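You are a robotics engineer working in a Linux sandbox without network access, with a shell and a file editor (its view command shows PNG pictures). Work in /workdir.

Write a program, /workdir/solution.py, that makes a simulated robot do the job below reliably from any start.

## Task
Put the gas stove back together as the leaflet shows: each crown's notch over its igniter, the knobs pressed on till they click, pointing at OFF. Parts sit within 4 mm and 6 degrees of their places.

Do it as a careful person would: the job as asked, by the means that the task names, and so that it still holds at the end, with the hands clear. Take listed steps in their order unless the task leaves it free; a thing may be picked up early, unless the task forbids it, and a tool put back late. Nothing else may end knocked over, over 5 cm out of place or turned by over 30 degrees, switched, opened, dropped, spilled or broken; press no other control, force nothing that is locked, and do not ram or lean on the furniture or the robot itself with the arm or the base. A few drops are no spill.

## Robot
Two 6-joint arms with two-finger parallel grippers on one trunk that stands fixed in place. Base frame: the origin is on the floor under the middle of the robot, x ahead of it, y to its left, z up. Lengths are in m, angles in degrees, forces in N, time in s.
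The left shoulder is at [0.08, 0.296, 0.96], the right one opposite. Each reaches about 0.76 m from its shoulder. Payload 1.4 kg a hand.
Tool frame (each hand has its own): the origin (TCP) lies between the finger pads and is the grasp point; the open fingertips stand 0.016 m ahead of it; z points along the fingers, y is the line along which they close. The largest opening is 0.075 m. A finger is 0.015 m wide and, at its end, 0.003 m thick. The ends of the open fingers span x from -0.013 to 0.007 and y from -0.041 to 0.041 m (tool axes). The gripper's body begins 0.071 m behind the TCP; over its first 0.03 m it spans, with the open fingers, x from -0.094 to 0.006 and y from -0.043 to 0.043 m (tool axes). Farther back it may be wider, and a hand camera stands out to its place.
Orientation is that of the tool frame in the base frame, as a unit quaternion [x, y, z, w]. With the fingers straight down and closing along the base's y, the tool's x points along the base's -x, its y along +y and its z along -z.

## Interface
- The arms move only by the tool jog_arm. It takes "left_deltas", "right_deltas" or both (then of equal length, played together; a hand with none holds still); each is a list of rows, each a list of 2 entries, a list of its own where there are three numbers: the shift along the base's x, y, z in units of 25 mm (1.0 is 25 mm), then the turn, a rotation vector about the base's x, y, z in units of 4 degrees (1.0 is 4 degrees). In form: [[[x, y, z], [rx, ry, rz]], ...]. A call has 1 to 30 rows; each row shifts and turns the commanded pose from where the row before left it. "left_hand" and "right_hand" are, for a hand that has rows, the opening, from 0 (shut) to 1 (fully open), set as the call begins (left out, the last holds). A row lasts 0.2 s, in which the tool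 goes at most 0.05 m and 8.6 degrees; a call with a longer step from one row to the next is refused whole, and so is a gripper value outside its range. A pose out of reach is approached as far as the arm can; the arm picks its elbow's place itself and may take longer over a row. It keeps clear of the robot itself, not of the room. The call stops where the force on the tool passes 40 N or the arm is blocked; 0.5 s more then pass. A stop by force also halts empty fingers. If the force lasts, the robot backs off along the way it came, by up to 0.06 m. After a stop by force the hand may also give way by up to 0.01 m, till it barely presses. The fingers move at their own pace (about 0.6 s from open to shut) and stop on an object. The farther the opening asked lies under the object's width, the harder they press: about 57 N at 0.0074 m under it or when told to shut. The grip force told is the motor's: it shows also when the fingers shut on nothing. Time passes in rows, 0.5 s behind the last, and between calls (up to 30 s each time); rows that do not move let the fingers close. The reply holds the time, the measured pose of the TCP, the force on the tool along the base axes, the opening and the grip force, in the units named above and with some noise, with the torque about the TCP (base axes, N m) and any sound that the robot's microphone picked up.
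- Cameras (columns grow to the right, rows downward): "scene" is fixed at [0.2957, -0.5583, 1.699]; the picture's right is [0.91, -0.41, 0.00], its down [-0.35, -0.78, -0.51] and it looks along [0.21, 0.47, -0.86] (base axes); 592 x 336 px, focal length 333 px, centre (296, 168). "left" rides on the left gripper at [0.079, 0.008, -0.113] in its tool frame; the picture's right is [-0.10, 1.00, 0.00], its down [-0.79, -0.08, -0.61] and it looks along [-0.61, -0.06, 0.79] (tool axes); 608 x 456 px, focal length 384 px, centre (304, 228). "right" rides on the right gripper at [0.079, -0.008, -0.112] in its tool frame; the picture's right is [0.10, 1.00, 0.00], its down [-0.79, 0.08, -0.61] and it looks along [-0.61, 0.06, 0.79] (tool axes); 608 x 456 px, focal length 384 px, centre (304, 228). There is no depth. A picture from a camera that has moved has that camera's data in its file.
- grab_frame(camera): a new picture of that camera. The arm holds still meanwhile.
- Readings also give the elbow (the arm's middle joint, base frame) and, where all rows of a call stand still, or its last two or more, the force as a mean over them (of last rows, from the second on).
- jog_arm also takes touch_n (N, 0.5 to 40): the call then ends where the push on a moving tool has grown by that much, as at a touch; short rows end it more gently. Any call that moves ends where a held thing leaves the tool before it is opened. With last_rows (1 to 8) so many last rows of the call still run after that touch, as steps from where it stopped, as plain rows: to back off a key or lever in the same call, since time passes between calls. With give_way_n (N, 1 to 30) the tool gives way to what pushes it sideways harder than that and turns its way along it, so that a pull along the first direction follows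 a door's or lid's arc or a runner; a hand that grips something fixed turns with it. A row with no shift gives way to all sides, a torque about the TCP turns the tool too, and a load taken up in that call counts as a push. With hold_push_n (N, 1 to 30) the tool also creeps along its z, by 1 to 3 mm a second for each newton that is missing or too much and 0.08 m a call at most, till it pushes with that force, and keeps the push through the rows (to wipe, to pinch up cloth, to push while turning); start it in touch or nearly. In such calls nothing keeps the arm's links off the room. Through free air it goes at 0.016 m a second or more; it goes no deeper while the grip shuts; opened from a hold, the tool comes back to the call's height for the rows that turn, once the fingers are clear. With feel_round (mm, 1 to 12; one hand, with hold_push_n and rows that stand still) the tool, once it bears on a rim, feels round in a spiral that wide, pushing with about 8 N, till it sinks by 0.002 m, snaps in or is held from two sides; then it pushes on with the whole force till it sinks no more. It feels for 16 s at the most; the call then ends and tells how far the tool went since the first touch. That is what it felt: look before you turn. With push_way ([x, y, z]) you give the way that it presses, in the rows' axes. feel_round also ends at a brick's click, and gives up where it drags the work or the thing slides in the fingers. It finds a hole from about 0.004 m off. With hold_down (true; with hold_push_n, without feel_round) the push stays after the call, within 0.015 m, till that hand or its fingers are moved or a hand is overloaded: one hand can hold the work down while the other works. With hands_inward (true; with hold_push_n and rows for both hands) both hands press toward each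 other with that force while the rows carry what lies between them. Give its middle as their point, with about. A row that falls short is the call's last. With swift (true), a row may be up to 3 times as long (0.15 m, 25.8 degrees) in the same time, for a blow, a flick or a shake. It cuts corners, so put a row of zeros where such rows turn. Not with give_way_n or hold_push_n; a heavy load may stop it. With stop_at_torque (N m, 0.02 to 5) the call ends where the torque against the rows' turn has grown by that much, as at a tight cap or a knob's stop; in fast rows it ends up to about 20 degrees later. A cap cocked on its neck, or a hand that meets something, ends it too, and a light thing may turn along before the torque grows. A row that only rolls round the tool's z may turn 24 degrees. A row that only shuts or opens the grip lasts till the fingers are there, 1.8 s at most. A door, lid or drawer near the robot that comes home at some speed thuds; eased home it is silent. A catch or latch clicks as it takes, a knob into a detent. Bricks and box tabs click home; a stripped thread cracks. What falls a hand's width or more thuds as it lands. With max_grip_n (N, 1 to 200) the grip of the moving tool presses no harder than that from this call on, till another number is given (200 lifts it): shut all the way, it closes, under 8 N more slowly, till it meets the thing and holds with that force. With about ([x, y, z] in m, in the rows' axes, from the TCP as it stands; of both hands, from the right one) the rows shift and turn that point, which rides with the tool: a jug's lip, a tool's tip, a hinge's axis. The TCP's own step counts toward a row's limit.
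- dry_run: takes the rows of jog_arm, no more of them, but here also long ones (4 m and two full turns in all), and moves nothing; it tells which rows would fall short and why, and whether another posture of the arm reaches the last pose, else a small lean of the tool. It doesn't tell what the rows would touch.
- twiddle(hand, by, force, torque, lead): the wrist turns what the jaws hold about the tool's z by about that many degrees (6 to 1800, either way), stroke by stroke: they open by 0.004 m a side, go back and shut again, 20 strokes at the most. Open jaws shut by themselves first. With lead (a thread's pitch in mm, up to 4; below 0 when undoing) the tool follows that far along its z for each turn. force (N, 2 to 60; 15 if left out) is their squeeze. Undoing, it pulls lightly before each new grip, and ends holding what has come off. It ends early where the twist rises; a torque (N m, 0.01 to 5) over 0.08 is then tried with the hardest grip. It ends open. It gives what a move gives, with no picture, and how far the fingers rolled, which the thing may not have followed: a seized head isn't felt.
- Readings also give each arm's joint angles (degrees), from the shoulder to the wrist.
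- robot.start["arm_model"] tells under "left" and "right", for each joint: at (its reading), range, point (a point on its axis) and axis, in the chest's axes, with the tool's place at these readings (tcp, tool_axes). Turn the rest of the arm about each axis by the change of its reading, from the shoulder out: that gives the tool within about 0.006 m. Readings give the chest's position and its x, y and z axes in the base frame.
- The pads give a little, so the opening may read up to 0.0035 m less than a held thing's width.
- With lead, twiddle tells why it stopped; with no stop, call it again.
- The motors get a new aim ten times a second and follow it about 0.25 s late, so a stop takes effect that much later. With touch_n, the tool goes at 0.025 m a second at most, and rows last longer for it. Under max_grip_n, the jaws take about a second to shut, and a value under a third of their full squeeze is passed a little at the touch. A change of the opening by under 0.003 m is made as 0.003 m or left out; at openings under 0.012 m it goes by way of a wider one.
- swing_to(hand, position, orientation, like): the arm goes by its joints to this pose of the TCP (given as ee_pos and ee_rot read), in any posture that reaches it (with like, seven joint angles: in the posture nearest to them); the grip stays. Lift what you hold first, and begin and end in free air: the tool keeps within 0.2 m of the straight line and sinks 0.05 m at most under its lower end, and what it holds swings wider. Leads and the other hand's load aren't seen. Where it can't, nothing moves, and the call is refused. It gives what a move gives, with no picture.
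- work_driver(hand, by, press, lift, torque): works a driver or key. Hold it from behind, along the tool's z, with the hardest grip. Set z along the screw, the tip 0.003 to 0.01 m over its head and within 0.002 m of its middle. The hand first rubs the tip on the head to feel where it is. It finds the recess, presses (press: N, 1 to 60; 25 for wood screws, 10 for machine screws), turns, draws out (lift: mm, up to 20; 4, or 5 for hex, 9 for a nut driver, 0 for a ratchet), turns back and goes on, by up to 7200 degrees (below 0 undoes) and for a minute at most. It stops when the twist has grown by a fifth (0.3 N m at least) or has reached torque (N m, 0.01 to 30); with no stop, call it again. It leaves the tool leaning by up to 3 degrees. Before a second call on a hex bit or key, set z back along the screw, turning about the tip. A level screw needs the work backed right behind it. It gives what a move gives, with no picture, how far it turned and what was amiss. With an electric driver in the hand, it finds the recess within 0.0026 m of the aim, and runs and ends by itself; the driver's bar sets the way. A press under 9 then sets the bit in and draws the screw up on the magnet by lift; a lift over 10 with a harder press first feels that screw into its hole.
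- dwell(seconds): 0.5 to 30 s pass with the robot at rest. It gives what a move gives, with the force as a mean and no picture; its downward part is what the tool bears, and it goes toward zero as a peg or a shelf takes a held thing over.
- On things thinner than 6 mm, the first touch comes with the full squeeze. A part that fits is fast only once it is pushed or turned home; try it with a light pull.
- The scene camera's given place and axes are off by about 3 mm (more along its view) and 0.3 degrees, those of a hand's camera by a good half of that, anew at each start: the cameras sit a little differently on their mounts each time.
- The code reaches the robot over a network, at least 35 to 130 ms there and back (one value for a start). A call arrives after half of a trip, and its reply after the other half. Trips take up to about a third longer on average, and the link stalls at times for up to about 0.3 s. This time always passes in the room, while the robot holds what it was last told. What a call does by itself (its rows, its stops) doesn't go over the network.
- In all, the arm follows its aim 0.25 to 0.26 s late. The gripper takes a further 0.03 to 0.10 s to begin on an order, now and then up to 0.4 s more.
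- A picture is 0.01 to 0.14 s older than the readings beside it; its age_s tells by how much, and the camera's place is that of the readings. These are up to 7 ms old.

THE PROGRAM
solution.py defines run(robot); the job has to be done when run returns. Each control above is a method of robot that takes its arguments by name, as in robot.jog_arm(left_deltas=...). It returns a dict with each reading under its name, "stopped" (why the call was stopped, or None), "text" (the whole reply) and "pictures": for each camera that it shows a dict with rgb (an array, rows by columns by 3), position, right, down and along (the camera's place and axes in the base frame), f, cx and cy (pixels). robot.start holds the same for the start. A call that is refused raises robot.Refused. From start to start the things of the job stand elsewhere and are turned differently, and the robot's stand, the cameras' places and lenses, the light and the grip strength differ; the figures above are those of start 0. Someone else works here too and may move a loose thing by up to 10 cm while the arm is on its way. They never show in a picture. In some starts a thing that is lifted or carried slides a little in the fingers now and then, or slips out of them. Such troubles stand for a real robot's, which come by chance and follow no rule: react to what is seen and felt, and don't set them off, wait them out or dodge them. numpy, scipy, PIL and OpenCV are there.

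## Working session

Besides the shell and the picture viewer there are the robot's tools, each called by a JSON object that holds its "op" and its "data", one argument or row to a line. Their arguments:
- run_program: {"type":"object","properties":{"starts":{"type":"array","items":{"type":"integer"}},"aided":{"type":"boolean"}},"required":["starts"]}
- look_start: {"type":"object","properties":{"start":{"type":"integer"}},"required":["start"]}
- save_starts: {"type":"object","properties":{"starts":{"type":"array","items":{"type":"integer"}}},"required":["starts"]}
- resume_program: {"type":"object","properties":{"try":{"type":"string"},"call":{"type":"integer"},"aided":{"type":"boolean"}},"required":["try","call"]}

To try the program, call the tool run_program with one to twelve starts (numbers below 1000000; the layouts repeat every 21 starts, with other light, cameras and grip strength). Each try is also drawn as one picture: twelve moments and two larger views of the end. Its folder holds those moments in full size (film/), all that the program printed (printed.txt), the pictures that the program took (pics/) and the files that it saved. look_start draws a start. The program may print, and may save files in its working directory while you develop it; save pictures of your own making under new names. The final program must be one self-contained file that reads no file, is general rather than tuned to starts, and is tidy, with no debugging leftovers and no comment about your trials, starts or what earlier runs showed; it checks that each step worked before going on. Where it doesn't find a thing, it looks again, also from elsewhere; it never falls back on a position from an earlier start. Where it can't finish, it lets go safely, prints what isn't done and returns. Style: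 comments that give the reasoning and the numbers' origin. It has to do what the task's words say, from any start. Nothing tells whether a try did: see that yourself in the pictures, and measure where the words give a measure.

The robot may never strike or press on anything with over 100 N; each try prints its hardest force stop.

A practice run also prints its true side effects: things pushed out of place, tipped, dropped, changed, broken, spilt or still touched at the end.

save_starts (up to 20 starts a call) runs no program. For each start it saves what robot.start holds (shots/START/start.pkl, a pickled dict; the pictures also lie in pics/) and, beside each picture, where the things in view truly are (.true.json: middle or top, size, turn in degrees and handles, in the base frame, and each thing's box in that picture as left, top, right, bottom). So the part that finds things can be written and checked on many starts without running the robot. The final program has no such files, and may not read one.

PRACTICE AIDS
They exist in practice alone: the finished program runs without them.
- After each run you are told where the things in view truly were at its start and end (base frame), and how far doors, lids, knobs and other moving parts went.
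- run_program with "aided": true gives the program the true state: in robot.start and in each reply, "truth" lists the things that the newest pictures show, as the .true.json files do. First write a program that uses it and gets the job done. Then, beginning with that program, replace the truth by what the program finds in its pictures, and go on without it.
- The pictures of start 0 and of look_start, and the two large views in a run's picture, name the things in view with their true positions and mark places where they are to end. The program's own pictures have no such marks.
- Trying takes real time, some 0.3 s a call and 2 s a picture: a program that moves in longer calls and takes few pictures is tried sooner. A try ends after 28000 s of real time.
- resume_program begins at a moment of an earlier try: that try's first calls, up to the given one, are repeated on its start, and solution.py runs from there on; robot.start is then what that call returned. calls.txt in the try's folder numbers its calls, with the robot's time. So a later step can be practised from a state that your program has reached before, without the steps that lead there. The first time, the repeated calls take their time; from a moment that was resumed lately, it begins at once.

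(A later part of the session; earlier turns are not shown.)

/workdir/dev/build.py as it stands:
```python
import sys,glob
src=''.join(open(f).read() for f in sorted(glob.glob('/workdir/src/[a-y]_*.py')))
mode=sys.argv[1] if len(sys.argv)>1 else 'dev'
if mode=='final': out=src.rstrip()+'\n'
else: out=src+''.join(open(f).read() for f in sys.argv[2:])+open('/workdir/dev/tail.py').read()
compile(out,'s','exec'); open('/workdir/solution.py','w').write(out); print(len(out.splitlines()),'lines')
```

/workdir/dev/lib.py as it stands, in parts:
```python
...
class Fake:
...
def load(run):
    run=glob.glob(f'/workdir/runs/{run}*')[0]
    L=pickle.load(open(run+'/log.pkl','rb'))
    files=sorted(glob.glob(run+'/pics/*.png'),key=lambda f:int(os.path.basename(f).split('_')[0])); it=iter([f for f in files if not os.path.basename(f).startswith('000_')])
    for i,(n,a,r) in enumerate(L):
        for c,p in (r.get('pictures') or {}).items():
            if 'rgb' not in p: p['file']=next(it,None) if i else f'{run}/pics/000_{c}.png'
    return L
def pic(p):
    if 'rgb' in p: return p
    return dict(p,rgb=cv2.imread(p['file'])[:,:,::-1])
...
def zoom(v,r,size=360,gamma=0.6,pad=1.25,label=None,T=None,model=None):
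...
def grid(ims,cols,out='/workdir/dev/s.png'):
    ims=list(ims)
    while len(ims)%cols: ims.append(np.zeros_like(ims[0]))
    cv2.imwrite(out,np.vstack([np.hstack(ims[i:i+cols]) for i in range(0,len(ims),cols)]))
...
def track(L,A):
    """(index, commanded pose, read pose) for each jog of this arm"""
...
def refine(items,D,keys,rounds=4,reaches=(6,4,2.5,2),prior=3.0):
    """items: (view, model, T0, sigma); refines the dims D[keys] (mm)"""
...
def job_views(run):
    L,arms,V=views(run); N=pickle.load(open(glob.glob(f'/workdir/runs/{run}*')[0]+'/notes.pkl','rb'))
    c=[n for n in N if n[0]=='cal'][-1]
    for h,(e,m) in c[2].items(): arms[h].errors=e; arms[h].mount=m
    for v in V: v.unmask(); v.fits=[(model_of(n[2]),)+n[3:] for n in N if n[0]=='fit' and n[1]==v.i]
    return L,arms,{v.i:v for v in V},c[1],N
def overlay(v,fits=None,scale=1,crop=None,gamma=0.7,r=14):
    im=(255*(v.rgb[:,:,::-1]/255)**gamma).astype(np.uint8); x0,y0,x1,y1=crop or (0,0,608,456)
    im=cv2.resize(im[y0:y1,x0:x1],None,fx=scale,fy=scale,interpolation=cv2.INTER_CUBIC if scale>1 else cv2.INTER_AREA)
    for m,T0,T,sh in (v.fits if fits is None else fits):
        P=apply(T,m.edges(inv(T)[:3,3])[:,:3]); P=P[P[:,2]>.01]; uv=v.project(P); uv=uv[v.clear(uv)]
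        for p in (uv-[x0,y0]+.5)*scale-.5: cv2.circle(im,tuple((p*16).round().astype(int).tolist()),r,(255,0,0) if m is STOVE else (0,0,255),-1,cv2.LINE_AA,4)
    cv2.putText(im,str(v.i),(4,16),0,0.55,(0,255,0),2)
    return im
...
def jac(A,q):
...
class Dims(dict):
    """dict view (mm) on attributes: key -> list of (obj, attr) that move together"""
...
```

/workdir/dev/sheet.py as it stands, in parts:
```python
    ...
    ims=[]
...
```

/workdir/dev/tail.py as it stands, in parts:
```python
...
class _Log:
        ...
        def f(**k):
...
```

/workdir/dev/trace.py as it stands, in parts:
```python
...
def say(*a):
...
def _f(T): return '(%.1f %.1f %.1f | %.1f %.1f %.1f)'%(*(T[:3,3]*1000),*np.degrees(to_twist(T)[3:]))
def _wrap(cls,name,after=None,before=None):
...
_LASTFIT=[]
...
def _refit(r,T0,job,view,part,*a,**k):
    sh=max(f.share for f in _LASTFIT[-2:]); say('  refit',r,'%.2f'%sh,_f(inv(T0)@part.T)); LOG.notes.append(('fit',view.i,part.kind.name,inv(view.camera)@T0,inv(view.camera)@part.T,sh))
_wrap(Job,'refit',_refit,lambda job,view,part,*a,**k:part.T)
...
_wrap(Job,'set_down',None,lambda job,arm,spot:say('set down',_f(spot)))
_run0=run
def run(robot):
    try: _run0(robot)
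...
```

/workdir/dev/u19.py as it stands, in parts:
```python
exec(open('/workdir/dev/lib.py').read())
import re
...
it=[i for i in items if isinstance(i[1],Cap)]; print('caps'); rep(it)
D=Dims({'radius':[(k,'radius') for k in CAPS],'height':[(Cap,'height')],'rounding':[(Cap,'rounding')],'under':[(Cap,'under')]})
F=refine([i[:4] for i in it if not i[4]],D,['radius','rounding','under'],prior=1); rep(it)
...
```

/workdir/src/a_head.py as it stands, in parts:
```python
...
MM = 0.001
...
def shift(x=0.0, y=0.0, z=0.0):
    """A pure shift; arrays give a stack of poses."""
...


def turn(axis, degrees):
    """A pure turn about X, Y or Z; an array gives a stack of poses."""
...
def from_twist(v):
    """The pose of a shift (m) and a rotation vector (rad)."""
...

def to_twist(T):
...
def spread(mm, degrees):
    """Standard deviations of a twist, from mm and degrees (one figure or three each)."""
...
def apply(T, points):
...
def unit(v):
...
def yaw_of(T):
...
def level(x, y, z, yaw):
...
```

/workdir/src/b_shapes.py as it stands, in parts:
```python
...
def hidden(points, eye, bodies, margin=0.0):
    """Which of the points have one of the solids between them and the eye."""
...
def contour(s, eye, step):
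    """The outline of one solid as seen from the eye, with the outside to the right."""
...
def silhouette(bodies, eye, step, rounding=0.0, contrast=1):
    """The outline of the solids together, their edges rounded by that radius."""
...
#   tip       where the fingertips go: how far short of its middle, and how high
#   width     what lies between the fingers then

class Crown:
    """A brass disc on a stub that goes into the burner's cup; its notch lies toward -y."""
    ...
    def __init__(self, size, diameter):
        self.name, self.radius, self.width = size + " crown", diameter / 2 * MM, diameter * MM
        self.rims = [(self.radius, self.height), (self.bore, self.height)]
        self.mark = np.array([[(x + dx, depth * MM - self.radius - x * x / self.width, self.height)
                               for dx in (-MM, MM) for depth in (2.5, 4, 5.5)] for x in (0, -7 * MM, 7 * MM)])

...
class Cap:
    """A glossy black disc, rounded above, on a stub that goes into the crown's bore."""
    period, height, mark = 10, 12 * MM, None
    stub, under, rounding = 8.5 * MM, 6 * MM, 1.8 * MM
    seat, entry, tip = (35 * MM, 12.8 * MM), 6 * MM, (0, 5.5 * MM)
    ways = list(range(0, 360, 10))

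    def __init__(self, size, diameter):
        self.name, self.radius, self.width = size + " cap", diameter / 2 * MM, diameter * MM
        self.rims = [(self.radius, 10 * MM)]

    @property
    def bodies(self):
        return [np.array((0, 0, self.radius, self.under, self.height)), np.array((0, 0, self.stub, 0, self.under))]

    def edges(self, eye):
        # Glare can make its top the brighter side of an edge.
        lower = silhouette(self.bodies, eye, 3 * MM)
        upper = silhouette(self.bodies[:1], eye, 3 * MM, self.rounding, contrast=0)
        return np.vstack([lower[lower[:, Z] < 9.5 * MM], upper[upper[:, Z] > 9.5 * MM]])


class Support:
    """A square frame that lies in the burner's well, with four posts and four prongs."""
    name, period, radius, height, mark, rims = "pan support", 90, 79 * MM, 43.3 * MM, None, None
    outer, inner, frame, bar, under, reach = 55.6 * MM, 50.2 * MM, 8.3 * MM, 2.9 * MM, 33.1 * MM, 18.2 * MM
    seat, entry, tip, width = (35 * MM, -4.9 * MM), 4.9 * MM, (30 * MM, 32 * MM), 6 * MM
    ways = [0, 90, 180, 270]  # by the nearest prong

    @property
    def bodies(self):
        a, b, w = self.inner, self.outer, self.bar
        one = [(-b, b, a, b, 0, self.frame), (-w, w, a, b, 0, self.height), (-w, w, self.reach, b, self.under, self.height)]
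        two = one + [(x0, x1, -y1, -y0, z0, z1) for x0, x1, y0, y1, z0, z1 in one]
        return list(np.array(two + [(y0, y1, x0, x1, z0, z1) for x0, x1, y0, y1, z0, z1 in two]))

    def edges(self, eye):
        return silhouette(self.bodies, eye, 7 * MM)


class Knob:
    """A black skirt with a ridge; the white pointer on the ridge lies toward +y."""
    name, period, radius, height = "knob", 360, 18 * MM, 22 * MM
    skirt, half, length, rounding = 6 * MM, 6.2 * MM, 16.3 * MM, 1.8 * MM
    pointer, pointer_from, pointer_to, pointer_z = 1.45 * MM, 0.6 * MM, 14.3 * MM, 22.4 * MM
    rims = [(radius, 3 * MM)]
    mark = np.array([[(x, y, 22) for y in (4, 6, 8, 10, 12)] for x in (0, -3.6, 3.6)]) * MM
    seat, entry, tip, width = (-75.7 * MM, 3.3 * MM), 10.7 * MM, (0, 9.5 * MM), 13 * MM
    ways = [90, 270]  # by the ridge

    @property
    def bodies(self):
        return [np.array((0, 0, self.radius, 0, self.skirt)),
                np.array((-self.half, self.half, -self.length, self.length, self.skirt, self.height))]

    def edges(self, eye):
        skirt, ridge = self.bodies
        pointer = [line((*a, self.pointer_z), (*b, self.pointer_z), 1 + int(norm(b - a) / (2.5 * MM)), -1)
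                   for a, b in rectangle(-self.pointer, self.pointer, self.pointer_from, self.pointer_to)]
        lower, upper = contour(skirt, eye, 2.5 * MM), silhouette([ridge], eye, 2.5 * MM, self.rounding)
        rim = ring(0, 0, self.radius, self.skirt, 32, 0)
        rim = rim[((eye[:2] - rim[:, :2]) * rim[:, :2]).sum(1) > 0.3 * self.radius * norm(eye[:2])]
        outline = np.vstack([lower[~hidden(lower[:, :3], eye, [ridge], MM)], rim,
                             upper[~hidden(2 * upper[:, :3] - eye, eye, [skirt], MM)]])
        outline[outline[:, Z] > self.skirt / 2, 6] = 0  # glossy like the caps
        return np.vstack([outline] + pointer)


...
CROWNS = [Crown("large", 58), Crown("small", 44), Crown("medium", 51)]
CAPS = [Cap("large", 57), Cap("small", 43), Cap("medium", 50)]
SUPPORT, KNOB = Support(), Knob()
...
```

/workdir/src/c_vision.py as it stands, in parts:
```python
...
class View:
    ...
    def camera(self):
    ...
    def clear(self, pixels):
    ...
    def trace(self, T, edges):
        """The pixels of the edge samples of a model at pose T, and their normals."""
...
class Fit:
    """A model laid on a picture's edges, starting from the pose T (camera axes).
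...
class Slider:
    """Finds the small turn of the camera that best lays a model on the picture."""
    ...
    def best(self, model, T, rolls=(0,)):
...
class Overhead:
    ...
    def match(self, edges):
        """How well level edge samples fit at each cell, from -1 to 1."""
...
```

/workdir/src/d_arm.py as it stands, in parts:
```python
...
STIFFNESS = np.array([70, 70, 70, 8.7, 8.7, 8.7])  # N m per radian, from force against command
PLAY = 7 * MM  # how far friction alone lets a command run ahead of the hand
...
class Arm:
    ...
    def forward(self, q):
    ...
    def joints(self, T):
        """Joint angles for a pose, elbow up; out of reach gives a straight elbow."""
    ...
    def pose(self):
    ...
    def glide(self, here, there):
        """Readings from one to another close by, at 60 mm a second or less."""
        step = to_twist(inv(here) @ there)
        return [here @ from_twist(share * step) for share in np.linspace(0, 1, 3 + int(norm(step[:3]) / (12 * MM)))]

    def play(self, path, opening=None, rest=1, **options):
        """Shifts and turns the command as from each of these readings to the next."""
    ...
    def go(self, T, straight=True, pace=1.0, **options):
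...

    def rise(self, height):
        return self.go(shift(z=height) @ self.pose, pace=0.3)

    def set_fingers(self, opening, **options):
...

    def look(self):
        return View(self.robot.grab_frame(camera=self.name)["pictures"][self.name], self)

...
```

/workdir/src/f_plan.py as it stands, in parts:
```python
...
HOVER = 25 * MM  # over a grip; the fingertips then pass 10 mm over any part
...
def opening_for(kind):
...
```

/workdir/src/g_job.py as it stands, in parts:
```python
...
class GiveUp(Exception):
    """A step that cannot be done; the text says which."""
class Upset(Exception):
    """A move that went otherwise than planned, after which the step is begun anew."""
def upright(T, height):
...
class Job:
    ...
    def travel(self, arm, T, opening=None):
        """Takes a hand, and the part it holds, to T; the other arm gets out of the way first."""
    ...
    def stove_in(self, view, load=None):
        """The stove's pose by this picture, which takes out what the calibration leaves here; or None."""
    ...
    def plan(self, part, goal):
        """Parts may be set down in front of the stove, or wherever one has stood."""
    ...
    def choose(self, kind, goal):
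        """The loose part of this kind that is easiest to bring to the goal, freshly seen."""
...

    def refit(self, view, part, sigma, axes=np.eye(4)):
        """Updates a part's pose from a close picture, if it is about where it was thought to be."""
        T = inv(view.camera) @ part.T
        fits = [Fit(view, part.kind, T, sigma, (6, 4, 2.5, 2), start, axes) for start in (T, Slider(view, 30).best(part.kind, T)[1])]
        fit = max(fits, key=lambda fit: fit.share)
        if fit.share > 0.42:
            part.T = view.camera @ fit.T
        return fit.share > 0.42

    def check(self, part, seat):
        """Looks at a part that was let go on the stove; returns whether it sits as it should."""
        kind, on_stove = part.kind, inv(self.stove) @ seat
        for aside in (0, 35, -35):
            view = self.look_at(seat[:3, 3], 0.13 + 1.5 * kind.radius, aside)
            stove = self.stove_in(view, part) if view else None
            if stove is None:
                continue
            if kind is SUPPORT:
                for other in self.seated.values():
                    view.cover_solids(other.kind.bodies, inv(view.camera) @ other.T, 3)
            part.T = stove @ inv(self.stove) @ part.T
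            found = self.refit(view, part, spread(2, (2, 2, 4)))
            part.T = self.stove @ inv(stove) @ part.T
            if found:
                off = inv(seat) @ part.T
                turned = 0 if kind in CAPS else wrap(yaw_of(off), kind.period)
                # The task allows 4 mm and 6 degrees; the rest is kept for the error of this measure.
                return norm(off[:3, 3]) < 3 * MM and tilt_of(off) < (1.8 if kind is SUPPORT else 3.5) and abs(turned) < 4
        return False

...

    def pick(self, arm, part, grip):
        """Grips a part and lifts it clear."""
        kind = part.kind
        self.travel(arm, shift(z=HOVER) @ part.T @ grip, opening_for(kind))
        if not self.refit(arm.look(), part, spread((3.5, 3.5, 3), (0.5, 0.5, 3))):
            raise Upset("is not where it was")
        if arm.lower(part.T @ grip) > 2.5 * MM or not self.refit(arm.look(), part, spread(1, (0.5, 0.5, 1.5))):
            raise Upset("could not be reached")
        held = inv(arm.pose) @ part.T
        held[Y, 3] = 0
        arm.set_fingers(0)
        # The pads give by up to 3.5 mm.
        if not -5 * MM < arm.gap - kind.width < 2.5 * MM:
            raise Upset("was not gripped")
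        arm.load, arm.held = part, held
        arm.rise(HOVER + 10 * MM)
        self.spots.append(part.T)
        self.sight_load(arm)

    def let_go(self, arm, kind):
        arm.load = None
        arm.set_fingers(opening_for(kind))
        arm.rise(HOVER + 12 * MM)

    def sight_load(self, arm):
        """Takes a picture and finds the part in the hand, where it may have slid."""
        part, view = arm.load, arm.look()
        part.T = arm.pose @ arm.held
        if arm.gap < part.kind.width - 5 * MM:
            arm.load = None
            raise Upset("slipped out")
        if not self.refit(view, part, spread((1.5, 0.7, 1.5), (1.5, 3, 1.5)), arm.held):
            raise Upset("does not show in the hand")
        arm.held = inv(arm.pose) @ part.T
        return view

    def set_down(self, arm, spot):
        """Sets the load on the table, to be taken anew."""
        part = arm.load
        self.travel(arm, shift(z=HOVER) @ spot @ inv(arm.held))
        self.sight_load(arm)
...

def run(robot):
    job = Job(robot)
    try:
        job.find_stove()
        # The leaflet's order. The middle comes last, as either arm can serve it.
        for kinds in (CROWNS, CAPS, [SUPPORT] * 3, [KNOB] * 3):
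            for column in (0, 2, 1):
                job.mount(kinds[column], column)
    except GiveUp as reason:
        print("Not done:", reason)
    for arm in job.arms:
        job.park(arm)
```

View /workdir/dev/s.png

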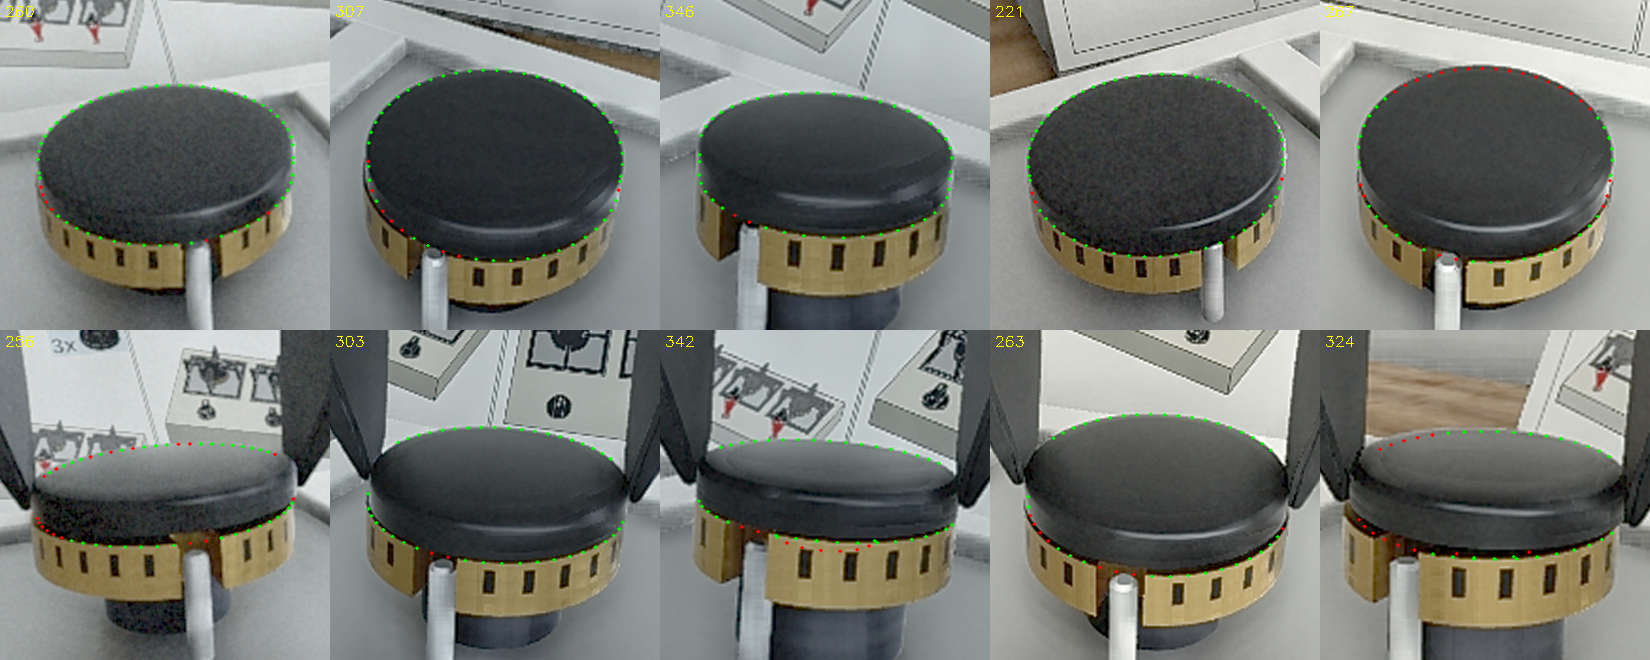

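```bash
cd /workdir; for s in 4 17 6 9; do awk '/insert q/{n=0;on=1} /aim: part/{n++} /check/{if(on)printf "%s:%d ",$3 $4,n/3; on=0}' runs/013_start$s/trace.txt; echo; done
cat > dev/u20.py <<'E'
exec(open('/workdir/dev/lib.py').read())
def edges(self, eye):
    disc,stub=self.bodies
    low = silhouette([disc], eye, 3 * MM, self.lowround)
    st = contour(stub, eye, 3*MM); st=st[~hidden(st[:,:3],eye,[disc],MM)&(st[:,2]<self.under-MM)]
    upper = silhouette([disc], eye, 3 * MM, self.rounding, contrast=0)
    mid=9*MM
    return np.vstack([low[(low[:, Z] < mid)&~hidden(2*low[:,:3]-eye,eye,[stub],MM)], st, upper[upper[:, Z] > mid]])
Cap.edges=edges; Cap.lowround=1*MM
items=[]; pairs=[]
for run in sys.argv[1:]:
    L,arms,V,S,N=job_views(run); last=None
    for v in V.values():
        for m,T0,T,sh in v.fits:
            if isinstance(m,Cap) and sh>0.5:
                held=v.gap<m.width+0.002; z=(inv(S)@v.camera@T)[2,3]
                if not held and z<-0.04:
                    P=v.camera@T; T=inv(v.camera)@level(*P[:3,3],0)
                    items.append((v,m,T,spread(3,.4),0)); last=(v,m,T)
                elif held and not (0<z<0.030):
                    items.append((v,m,T,spread(2,1.5),1))
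                    if last and last[1] is m: pairs.append((last,(v,m,T)))
print(len(items),len(pairs))
def rep():
    o=[]
    for (v0,m,T0),(v,_,T) in pairs:
        a=Fit(v0,m,T0,spread(3,.4),(4,2.5,2)).T; f=Fit(v,m,a,spread(3,1.5),(4,2.5,2),T); b=f.T
        o.append([(norm(b[:3,3])-norm(a[:3,3]))*1000,np.degrees(to_twist(b@inv(a))[3]),np.sqrt(unit(inv(b)[:3,3])@inv(f.info+np.diag(spread(30,1.5)**-2))[:3,:3]@unit(inv(b)[:3,3]))*1000,f.share])
    o=np.array(o); print('depth held-before',o[:,0].round(1),'\n mean',o.mean(0).round(2),'sd',o.std(0).round(2))
rep()
D=Dims({'height':[(Cap,'height')],'rounding':[(Cap,'rounding')],'under':[(Cap,'under')],'lowround':[(Cap,'lowround')],'stub':[(Cap,'stub')]})
F=refine([i[:4] for i in items],D,list(D),prior=1); rep()
Z_=list(zip(items,F)); grid([zoom(i[0],f,330,label=str(i[0].i),gamma=.5) for i,f in [z for z in Z_ if not z[0][4]][1:10:2]+[z for z in Z_ if z[0][4]][:10]],5)
E
python3 dev/u20.py 013_start9 013_start4 013_start6 013_start17
```

```text
largecrown:1 mediumcrown:1 smallcrown:1 largecap:2 mediumcap:1 smallcap:2 pansupport:1 pansupport:1 
largecrown:1 mediumcrown:1 smallcrown:1 largecap:2 mediumcap:1 mediumcap:2 smallcap:2 pansupport:1 
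largecrown:1 mediumcrown:1 smallcrown:1 largecap:1 mediumcap:1 smallcap:1 pansupport:1 
largecrown:1 mediumcrown:1 smallcrown:1 largecap:2 mediumcap:1 smallcap:1 pansupport:1 pansupport:1 pansupport:1 knobTrue:1 knobTrue:1 knobTrue:1 knobTrue:1 
54 29
depth held-before [-0.4 -0.  -3.2 -2.6 -1.9 -1.2 -0.6 -0.4 -0.4 -0.9 -1.  -2.1 -0.2 -1.3  0.1 -2.1 -2.1  0.1 -0.5 -2.1  2.  -1.7 -1.5  1.4  1.1  1.7 -0.9 -1.5 -1.8] 
 mean [-0.83  0.26  1.48  0.92] sd [1.25 1.37 0.62 0.06]
{'height': 12.02, 'rounding': 1.72, 'under': 5.7, 'lowround': 0.32, 'stub': 8.54} sd [0.24 0.1  0.24 0.1  0.72] share [0.57 0.67 0.9  0.99]
depth held-before [-0.1  0.4 -2.1 -1.8 -1.2 -0.6  0.2  0.5  0.4 -1.6 -1.4 -0.   0.7  0.6  1.5 -0.3 -0.2  0.7 -0.2 -1.7  1.8 -1.8 -1.8  1.5  1.2  1.8 -0.5 -1.1 -1.6] 
 mean [-0.23  0.69  1.34  0.93] sd [1.18 1.35 0.59 0.06]
```

View /workdir/dev/s.png

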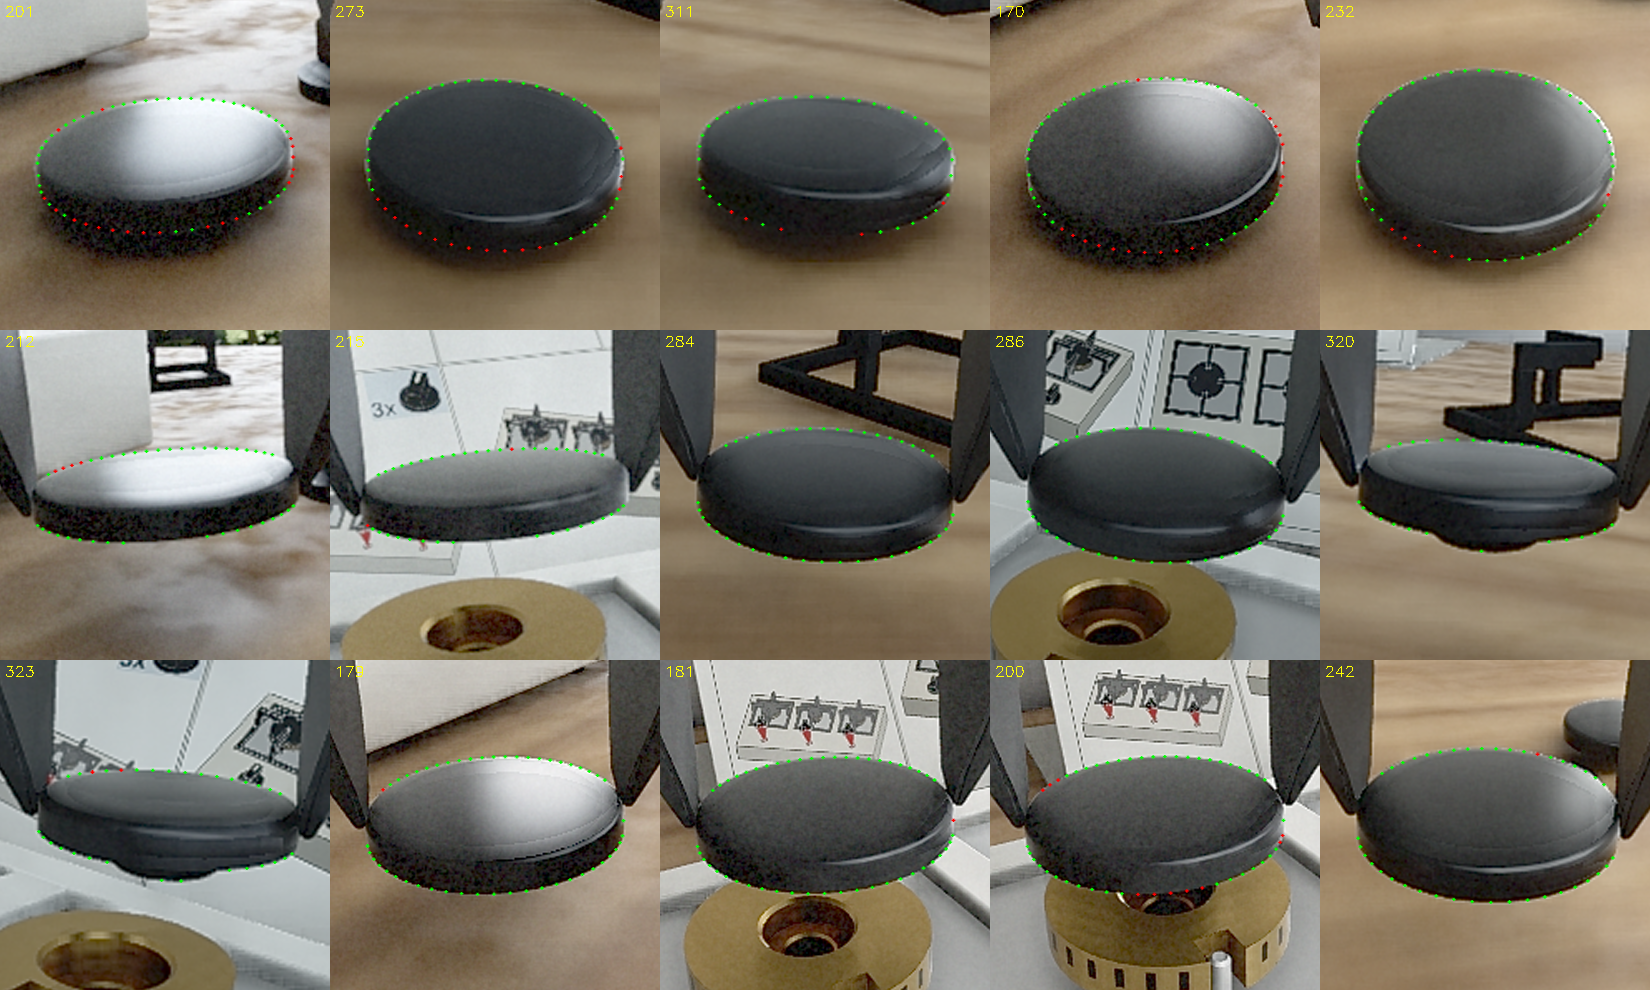

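```bash
cd /workdir; for s in 4 17 9; do echo "-- $s"; awk '/== mount/{on=($0~/cap/)} on&&/insert q/{n=0} on&&/picked/{print} on&&/aim: part/{n++; if(n%3==0)print} on&&/check/{print}' runs/013_start$s/trace.txt | cut -c1-120; done; grep -B7 -A3 "" /dev/null; for s in 4 9; do awk '/== mount/{on=($0~/cap/)} on&&/refit False|pick [lr]/{print}' runs/013_start$s/trace.txt | cut -c1-140; done
```

```text
-- 4
[179] picked (0.6 -0.9 -0.5 | -0.2 -0.5 -0.0) gap 0.0562
[198]   aim: part off (-0.9 2.4 7.1 | -0.1 0.0 0.1)
[217]   aim: part off (-3.2 0.0 2.9 | -0.5 -1.7 0.4)
[221] check large cap True (-0.5 -1.4 1.1 | 0.2 -0.7 120.4) aimed (-1.1 -3.0 2.9 | -0.2 -2.1 120.4)
[242] picked (-0.1 0.2 1.0 | -0.7 0.8 -0.1) gap 0.05
[263]   aim: part off (-1.5 -0.1 2.3 | -0.0 -0.8 0.0)
[267] check medium cap True (-0.0 -0.7 2.3 | 1.0 -1.2 120.0) aimed (0.3 -1.4 2.3 | 0.6 -0.8 120.0)
[284] picked (-0.8 0.1 4.3 | -0.7 0.3 -0.1) gap 0.0425
[302]   aim: part off (-0.1 0.8 6.5 | -0.1 -0.2 0.1)
[324]   aim: part off (-2.3 -2.3 1.7 | 0.2 -2.1 0.4)
[328] check small cap True (2.1 -0.9 1.1 | 0.6 -0.7 150.4) aimed (3.1 -0.9 1.7 | 2.1 -1.8 150.3)
-- 17
[208] picked (0.4 -0.1 4.4 | -0.6 0.2 0.3) gap 0.0563
[227]   aim: part off (0.6 0.8 7.4 | 0.6 0.0 -0.1)
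[251]   aim: part off (-2.1 0.7 1.0 | 0.1 0.6 0.3)
[255] check large cap True (-1.0 -0.8 0.7 | 0.4 -0.6 130.3) aimed (-1.4 -1.7 1.0 | 0.0 0.8 130.3)
[270] picked (0.5 -0.3 0.9 | -0.0 -0.3 0.1) gap 0.0496
[289]   aim: part off (-0.2 -1.0 3.3 | -1.0 2.8 -0.2)
[293] check medium cap False (1.3 -0.9 3.0 | -0.1 -0.3 79.8) aimed (1.0 -0.0 3.3 | -3.1 0.6 79.8)
[305] picked (1.0 -0.1 1.0 | -0.3 0.3 -0.0) gap 0.0493
[325]   aim: part off (2.7 0.0 7.5 | -0.3 0.7 0.0)
[349]   aim: part off (-1.8 -0.0 1.4 | 0.0 0.7 0.1)
[353] check medium cap True (0.1 -1.0 1.1 | 0.4 -0.3 80.1) aimed (0.4 -1.7 1.4 | -0.6 0.4 80.1)
[366] picked (1.0 -0.3 1.6 | -0.1 0.0 -0.1) gap 0.0426
[382]   aim: part off (0.7 0.3 7.3 | -0.2 1.1 0.2)
[408]   aim: part off (-0.9 -0.0 2.0 | 0.2 -2.5 0.1)
[412] check small cap True (0.2 0.1 1.2 | 0.6 -1.3 130.1) aimed (0.4 -0.9 2.0 | 2.4 -2.1 130.0)
-- 9
[212] picked (0.3 0.8 1.6 | -0.3 0.4 0.4) gap 0.0566
[234]   aim: part off (3.4 0.7 6.7 | 0.3 -0.9 0.2)
[256]   aim: part off (-3.3 -0.9 1.8 | -0.5 -1.3 0.1)
[260] check large cap True (0.9 -1.9 0.7 | 0.1 -0.4 140.1) aimed (0.3 -3.4 1.8 | -0.4 -1.7 140.1)
[284] picked (-1.7 0.3 -0.2 | -0.7 0.4 0.3) gap 0.0495
[303]   aim: part off (-0.2 0.5 0.6 | -0.5 -0.5 0.1)
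[307] check medium cap True (0.5 0.1 1.8 | 0.7 -1.3 120.1) aimed (-0.4 -0.4 0.6 | 0.1 -0.9 120.1)
[320] picked (-0.9 0.0 -0.3 | 0.1 -0.3 0.2) gap 0.0425
[342]   aim: part off (-1.5 -0.1 0.6 | -0.3 -0.1 -0.3)
[346] check small cap True (0.8 -1.3 1.1 | 0.4 -0.4 119.7) aimed (0.9 -1.2 0.6 | -0.0 -0.4 119.7)
[167] pick left lean 35 (366.7 -14.5 749.1 | 0.0 0.0 5.0) clarity 0.00 q [-46.  33. 118.  -7.  -1.  -1.]
[224] pick right lean 30 (372.5 -333.5 749.1 | 0.0 0.0 -8.8) clarity 0.00 q [ -6.  16. 145. -11.   2.   3.]
[226]   refit False 0.00 (0.0 0.0 0.0 | 0.0 0.0 -0.0)
[230] pick right lean 30 (359.8 -429.6 749.1 | 0.0 0.0 0.0) clarity 0.00 q [-24.  18. 142. -10.  -2.  -3.]
[269] pick right lean 40 (445.0 -505.4 749.1 | 0.0 0.0 1.1) clarity 0.00 q [-28.  32. 125. -17.   1.   1.]
[169] pick left lean 45 (394.3 -124.5 743.4 | 0.0 0.0 0.3) clarity 0.00 q [-52.  47. 101. -12.  -2.  -2.]
[181]   refit False 0.27 (0.0 -0.0 0.0 | -0.0 -0.0 -0.0)
[187] pick left lean 45 (393.6 -125.2 743.4 | 0.0 0.0 12.4) clarity 0.00 q [-53.  47. 100. -12.  -4.  -4.]
[191]   refit False 0.36 (0.0 0.0 0.0 | 0.0 0.0 0.0)
[197] pick left lean 45 (394.3 -124.1 743.4 | 0.0 0.0 11.5) clarity 0.00 q [-52.  47. 101. -12.  -3.  -3.]
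[263] pick right lean 30 (396.2 -278.4 743.4 | 0.0 0.0 0.0) clarity 0.00 q [  4.  21. 139. -10.   2.   4.]
[265]   refit False 0.00 (0.0 0.0 0.0 | 0.0 0.0 0.0)
[271] pick right lean 35 (467.3 -338.1 743.4 | 0.0 0.0 0.7) clarity 0.00 q [ -5.  30. 127. -11.   3.   4.]
[309] pick right lean 45 (405.8 -393.1 743.4 | 0.0 0.0 8.4) clarity 0.00 q [-23.  24. 146. -31. -21. -23.]
```

```bash
cd /workdir; python3 - <<'E'
s=open('src/b_shapes.py').read()
s=s.replace("stub, under, rounding = 8.5 * MM, 6 * MM, 1.8 * MM","stub, under, rounding = 8.5 * MM, 5.8 * MM, 1.7 * MM")
s=s.replace('Cap("large", 57), Cap("small", 43), Cap("medium", 50)','Cap("large", 57.3), Cap("small", 43.3), Cap("medium", 50.3)')
s=s.replace("seat, entry, tip = (35 * MM, 12.8 * MM), 6 * MM, (0, 5.5 * MM)","seat, entry, tip = (35 * MM, 13 * MM), 6 * MM, (0, 6.3 * MM)")
open('src/b_shapes.py','w').write(s)
s=open('dev/u19.py').read()
s=s[:s.index("D=Dims({'radius'")]
open('dev/u19b.py','w').write(s)
E
python3 dev/u19b.py 013_start9 013_start4 013_start6 013_start17
cat > dev/ov2.py <<'E'
exec(open('/workdir/dev/lib.py').read())
# ov2.py cols scale crop RUN:id,id ...
cols=int(sys.argv[1]); scale=float(sys.argv[2]); crop=None if sys.argv[3]=='-' else tuple(map(int,sys.argv[3].split(','))); ims=[]
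for a in sys.argv[4:]:
    run,ids=a.split(':'); L,arms,V,S,N=job_views(run)
    for i in ids.split(','):
        i=min(V,key=lambda k:abs(k-int(i)-.1)); ims.append(overlay(V[i],scale=scale,crop=crop))
grid(ims,cols)
E
python3 dev/ov2.py 3 0.9 - 013_start9:171,181,191,201 013_start6:59,62
```

```text
caps
  held False 13 free z [-0.2  1.1  0.3  0.1  1.1  0.3 -0.6  0.3 -0.1 -0.4  0.9 -0.1  0.1] mean [-0.19  1.09  0.22]
  held True 12 free z [ 1.6  0.3  0.3 -0.3 -0.1  2.1  1.5  1.   0.   0.5  0.8  0.8] mean [ 0.17 -0.04  0.72]
```

View /workdir/dev/s.png

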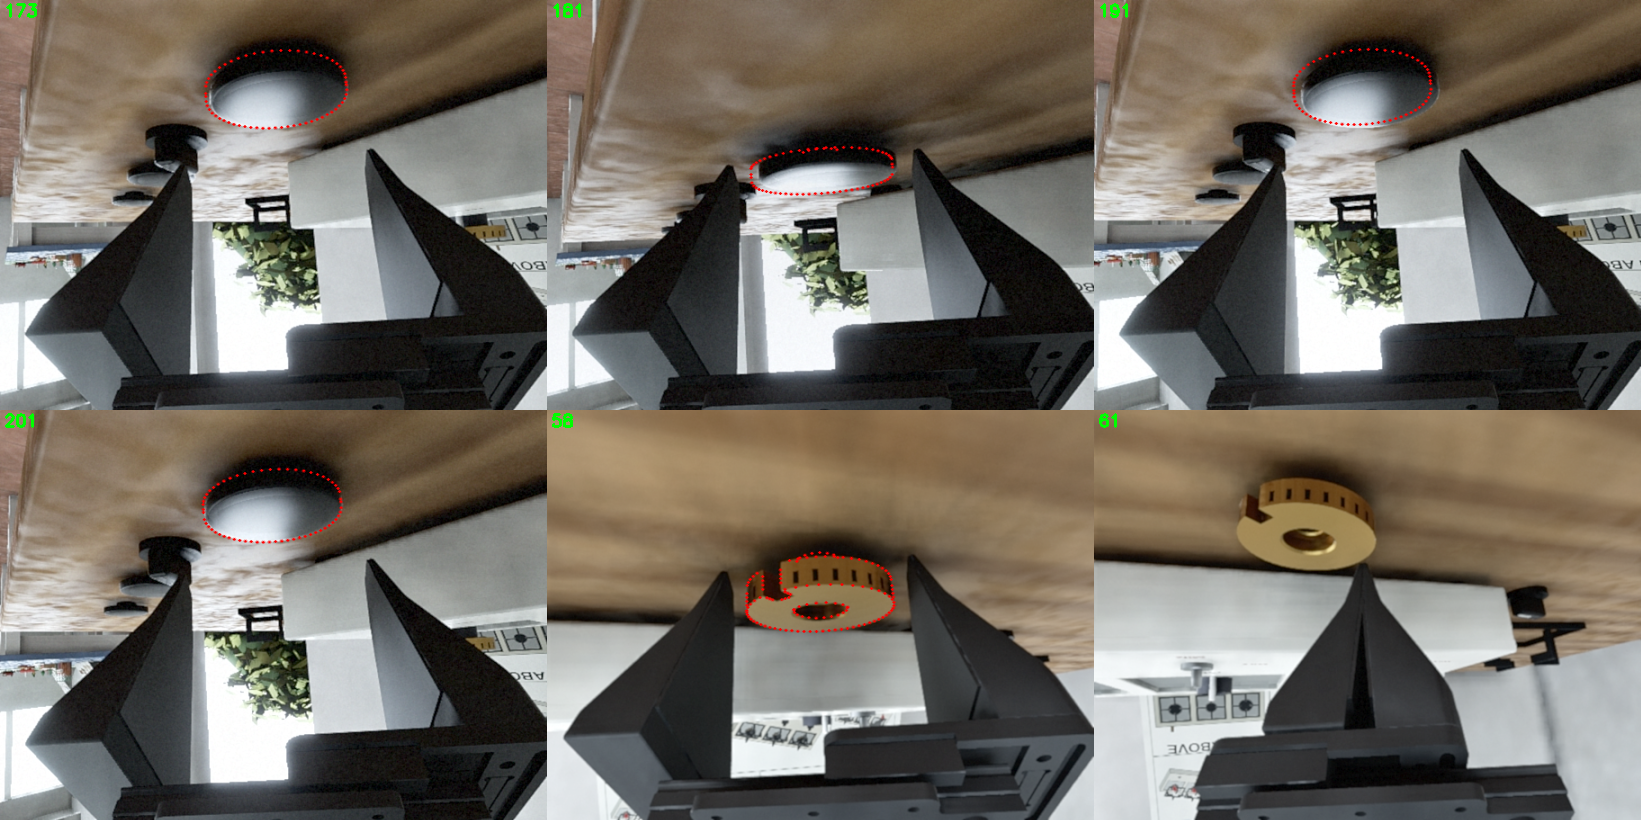

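```bash
cd /workdir; cat > dev/u18.py <<'E'
exec(open('/workdir/dev/lib.py').read())
import re,collections
W=collections.defaultdict(list)
for run in sys.argv[1:]:
    L=load(run); st=dict(L[0][2]); st['pictures']={c:pic(p) for c,p in st['pictures'].items()}
    txt=open(glob.glob(f'/workdir/runs/{run}*')[0]+'/trace.txt').read().split('\n'); kind=None; want={}
    for k,l in enumerate(txt):
        if '== mount' in l: kind=' '.join(l.split()[3:-1]); 
        if 'pick left' in l or 'pick right' in l: h=l.split()[2]; n=0; first=True
        m=re.match(r'\[(\d+)\]   lower (\S+) calls (\d+)',l)
        if m and float(m[2])<0.5:
            for i in range(int(m[1])-int(m[3])+1,int(m[1])+1): want[i]=(h,'none' if first else kind)
        if m: first=False
    for h in('left','right'):
        A=Arm(Fake(st),h)
        for i,C,R in track(L,A):
            if i in want and want[i][0]==h:
                r=L[i][2]; q=A.joints(R); lv=jac(A,q)[2]; lag=np.radians(A.joints(C)-q)
                if np.abs(lag).max()<0.08: W[want[i][1]].append((r[h+'_force'][2],(lag*lv).sum()/(lv**2/STIFFNESS).sum()))
for k in sorted(W): print(k,len(W[k]),np.median(W[k],axis=0).round(2),np.std(W[k],axis=0).round(2))
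E
python3 dev/u18.py 013_start9 013_start4 013_start6 013_start17
```

```text
knob 18 [ 0.2  -0.25] [0.58 0.52]
large cap 63 [-1.2  1. ] [0.7 0.4]
large crown 24 [-1.65  1.65] [0.93 0.49]
medium cap 58 [-0.6   0.72] [0.56 0.26]
medium crown 29 [-1.3   1.34] [0.73 0.46]
none 266 [ 0.8  -0.47] [0.62 0.34]
pan support 186 [-2.2   2.17] [0.69 0.33]
small cap 46 [-0.6   0.57] [0.57 0.25]
small crown 24 [-0.7   0.73] [0.48 0.19]
```

```bash
cd /workdir; python3 - <<'E'
s=open('src/b_shapes.py').read()
s=s.replace('''size + " crown", diameter / 2 * MM, diameter * MM
''','''size + " crown", diameter / 2 * MM, diameter * MM
        self.weight = 2.1 * (diameter / 58) ** 2
''')
s=s.replace('''size + " cap", diameter / 2 * MM, diameter * MM
''','''size + " cap", diameter / 2 * MM, diameter * MM
        self.weight = 1.5 * (diameter / 57) ** 2
''')
s=s.replace('''4.9 * MM, (30 * MM, 32 * MM), 6 * MM
''','''4.9 * MM, (30 * MM, 33 * MM), 6 * MM
    weight = 2.6
''')
s=s.replace('''(0, 9.5 * MM), 13 * MM
''','''(0, 9.5 * MM), 12.5 * MM
    weight = 0.2
''')
s=s.replace('''#   width     what lies between the fingers then
''','''#   width     what lies between the fingers then
#   weight    in newtons, from how far it makes the arm sag
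''')
open('src/b_shapes.py','w').write(s)

s=open('src/d_arm.py').read()
a=s.index('    def rise('); b=s.index('    def look(')
s=s[:a]+'''    def set_fingers(self, opening):
        return self.play([self.reading], opening, rest=4)

    def winding(self, newtons):
        """The change of command that makes the soft joints push straight down so much harder.

        A command that merely lay lower would also push outward, by three quarters as much.
        Also returns how far the hand gives for a newton: some 5 mm.
        """
        q = self.joints(self.reading)
        lever = (self.forward(q + np.degrees(1e-4) * np.eye(6)) - self.forward(q))[:, Z, 3] / 1e-4
        wound = self.forward(q - np.degrees(lever / STIFFNESS) * newtons)
        return wound @ inv(self.forward(q)), (lever ** 2 / STIFFNESS).sum()

    def bear(self, newtons):
        """Takes up a weight, or gives it off, so that the hand does not swing when it changes hands."""
        return self.play(self.glide(self.reading, self.winding(-newtons)[0] @ self.reading), rest=0)

    def rise(self, height):
        return self.go(shift(z=height) @ self.pose, pace=0.3)

    def lower(self, T, force=1.0):
        """Comes down on the true pose T, or on what is in the way; returns how far above T it ends.

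        The steps shrink, as friction would swallow one that goes back up, and each corrects
        sideways. Where the hand stays behind, it pushes with up to that force, then eases off.
        """
        aim = command = self.reading
        lead = polishes = 0
        for _ in range(40):
            here = self.pose
            above = here[Z, 3] - T[Z, 3]
            miss = to_twist(inv(here) @ shift(z=above) @ T)
            push = max(0, lead - PLAY) / self.winding(0)[1]
            aim = shift(z=self.reading[Z, 3] - aim[Z, 3]) @ aim
            if push > force:
                break
            if above > 0.7 * MM:
                step = np.clip(max(0.4 * above, 0.3 * lead), 1.2 * MM, 12 * MM)
            elif norm(miss[:3]) > 0.7 * MM and polishes < 4 and not push:
                step, polishes = 0, polishes + 1
            else:
                break
            if not push:
                aim = aim @ from_twist(0.7 * miss)  # the whole miss would swing to and fro
            previous, command = command, self.winding(push)[0] @ shift(z=-min(lead, PLAY) - step) @ aim
            if not self.play(self.glide(previous, command), rest=2):
                return self.pose[Z, 3] - T[Z, 3]
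            lead += step - (here[Z, 3] - self.pose[Z, 3])
        if push:
            self.play(self.glide(command, aim), rest=2)
        return self.pose[Z, 3] - T[Z, 3]

    def press(self, newtons):
        """Pushes straight down by the robot's own force control, and stays so."""
        return self.play([self.reading], rest=20, hold_push_n=newtons, push_way=[0, 0, -1])

'''+s[b:]
s=s.replace('''        """Readings from one to another close by, at 60 mm a second or less."""
        step = to_twist(inv(here) @ there)
        return [here @ from_twist(share * step) for share in np.linspace(0, 1, 3 + int(norm(step[:3]) / (12 * MM)))]
''','''        """Readings from one to another close by, in rows of at most 12 mm or 3 degrees."""
        step = to_twist(inv(here) @ there)
        return [here @ from_twist(share * step) for share in np.linspace(0, 1, 3 + int(norm(step / spread(12, 3))))]
''')
open('src/d_arm.py','w').write(s)

s=open('src/g_job.py').read()
a=s.index('    def refit('); b=s.index('    def check(')
s=s[:a]+'''    def refit(self, view, part, sigma, guesses=(), axes=np.eye(4)):
        """Updates a part's pose from a close picture, if it is about there or at one of the guesses."""
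        slider, fits = Slider(view, 30), []
        for T in [inv(view.camera) @ T for T in (part.T, *guesses)]:
            fits += [Fit(view, part.kind, T, sigma, (6, 4, 2.5, 2), start, axes) for start in (T, slider.best(part.kind, T)[1])]
        fit = max(fits, key=lambda fit: fit.share)
        # Against the light, glare and shadow can swallow two thirds of a cap's outline.
        found = fit.share > (0.3 if part.kind in CAPS else 0.42)
        if found:
            part.T = view.camera @ fit.T
        return fit.share if found else 0

'''+s[b:]
s=s.replace('''        kind, on_stove = part.kind, inv(self.stove) @ seat
        for aside in (0, 35, -35):''','''        kind = part.kind
        for aside in (0, 35, -35):''')
s=s.replace('''            found = self.refit(view, part, spread(2, (2, 2, 4)))
''','''            seated = stove @ inv(self.stove) @ level(*part.T[:2, 3], seat[Z, 3], yaw_of(part.T))
            found = self.refit(view, part, spread(2, (2, 2, 4)), [seated])
''')
a=s.index('    def pick('); b=s.index('def run(')
s=s[:a]+'''    def pick(self, arm, part, grip):
        """Grips a part and lifts it clear."""
        kind = part.kind
        self.travel(arm, shift(z=HOVER) @ part.T @ grip, opening_for(kind))
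        if not self.refit(arm.look(), part, spread((3.5, 3.5, 3), (0.5, 0.5, 3))):
            raise Upset("is not where it was")
        arm.lower(shift(z=2 * MM) @ part.T @ grip)
        if not self.refit(arm.look(), part, spread(1, (0.5, 0.5, 1.5))):
            raise Upset("does not show between the fingers")
        if not -4 * MM < arm.lower(part.T @ grip) < 2 * MM:
            raise Upset("could not be reached")
        held = inv(arm.pose) @ part.T
        held[Y, 3] = 0
        arm.set_fingers(0)
        # The pads give by up to 3.5 mm.
        if not -4 * MM < arm.gap - kind.width < 2.5 * MM:
            raise Upset("was not gripped")
        arm.load, arm.held = part, held
        self.spots.append(part.T)
        if arm.bear(kind.weight):
            arm.rise(HOVER + 5 * MM)
        self.sight_load(arm)

    def let_go(self, arm, kind):
        if arm.load:
            arm.bear(-kind.weight)
        arm.load = None
        arm.set_fingers(max(arm.gap, opening_for(kind)))
        arm.rise(HOVER + 12 * MM)

    def sight_load(self, arm):
        """Takes a picture and finds the part in the hand, where it may have slid or swung."""
        part, view = arm.load, arm.look()
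        part.T = arm.pose @ arm.held
        if arm.gap < part.kind.width - 4 * MM:
            arm.load = None
            raise Upset("slipped out")
        if self.refit(view, part, spread((1, 0.7, 1), (1.5, 3, 1.5)), axes=arm.held) < 0.6:
            swung = [arm.pose @ turn(Y, degrees) @ arm.held for degrees in (-30, -20, -10, 10, 20, 30)]
            if not self.refit(view, part, spread((4, 0.7, 4), (1.5, 6, 1.5)), swung, arm.held):
                raise Upset("does not show in the hand")
        arm.held = inv(arm.pose) @ part.T
        return view

    def set_down(self, arm, spot):
        """Sets the load on the table, to be taken anew."""
        part = arm.load
        self.travel(arm, shift(z=HOVER) @ spot @ inv(arm.held))
        self.sight_load(arm)
        # The table's height is known to a few millimetres, so go on till it bears the part.
        arm.lower(shift(z=-12 * MM) @ spot @ inv(arm.held))
        part.T = upright(arm.pose @ arm.held, self.table)
        self.let_go(arm, part.kind)

    def aim(self, arm, seat):
        """The seat's pose by a new picture of the load and the stove."""
        stove = self.stove_in(self.sight_load(arm), arm.load)
        return seat if stove is None else stove @ inv(self.stove) @ seat

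    def insert(self, arm, seat):
        """Brings the load over its seat, aims by the picture and lowers it in; a knob has to click."""
        part, kind, clicks = arm.load, arm.load.kind, arm.clicks
        # One camera tells distance worst, so a miss is most likely along its line of sight.
        for ahead, aside in ((0, 0), (-2, 0), (2, 0), (0, 2), (0, -2), (-4, 0), (4, 0)):
            self.travel(arm, shift(z=kind.entry + 18 * MM) @ seat @ inv(arm.held))
            heading = turn(Z, yaw_of(arm.pose @ turn(Y, 180)))
            nudge = shift(*apply(heading, (ahead * MM, aside * MM, 0)))
            for height in (9 * MM, 4 * MM):
                goal = self.aim(arm, seat)
                arm.lower(shift(z=kind.entry + height) @ nudge @ goal @ inv(arm.held))
            arm.lower(shift(z=-5 * MM) @ nudge @ goal @ inv(arm.held), force=5 if kind is KNOB else 2)
            goal = self.aim(arm, seat)
            if part.T[Z, 3] - goal[Z, 3] < 0.7 * kind.entry:
                break
        else:
            raise Upset("does not go in")
        part.T = seat @ inv(goal) @ part.T
        if kind is KNOB:
            # A push fit takes 5 to 25 N.
            for newtons in (14, 20, 25, 30):
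                if arm.clicks == clicks:
                    arm.press(newtons)
            for _ in range(4):
                if arm.force[Z] > 4:
                    arm.press(1)
        self.let_go(arm, kind)
        return kind is not KNOB or arm.clicks > clicks

    def mount(self, kind, column):
        seat, part = self.seat(kind, column), None
        for _ in range(8):
            part = part or self.choose(kind, seat)
            cost, arm, grip, target, final = self.plan(part, seat)
            if not np.isfinite(cost):
                raise GiveUp(f"the {kind.name} is out of reach")
            try:
                self.pick(arm, part, grip)
                if not final:
                    self.set_down(arm, target)
                    part = None
                    continue
                home = self.insert(arm, target)
                if self.check(part, seat) and home:
                    self.loose.remove(part)
                    self.seated[kind, column] = part
                    return
            except Upset as reason:
                print(f"The {kind.name} {reason}.")
                if arm.load:
                    raise GiveUp("held")
                self.let_go(arm, kind)
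                part = None
        raise GiveUp(f"the {kind.name} could not be put in place")


'''+s[b:]
open('src/g_job.py','w').write(s)
s=open('dev/trace.py').read()
s=s.replace("sh=max(f.share for f in _LASTFIT[-2:]); say('  refit',r,","sh=r or max(f.share for f in _LASTFIT[-2:]); say('  refit',bool(r),")
s=s.replace("_run0=run\n","_wrap(Arm,'press',lambda r,b,arm,n:say('  press',n,'F',arm.force,_f(inv(shift(*b[:3,3]))@arm.pose@inv(b)@shift(*b[:3,3]))),lambda arm,n:arm.pose)\n_wrap(Arm,'rise',lambda r,b,arm,n:say('  rise',_f(inv(shift(*b[:3,3]))@arm.pose@inv(b)@shift(*b[:3,3]))),lambda arm,n:arm.pose)\n_run0=run\n")
open('dev/trace.py','w').write(s)
E
python3 dev/build.py dev dev/trace.py
```

```text
1446 lines
```

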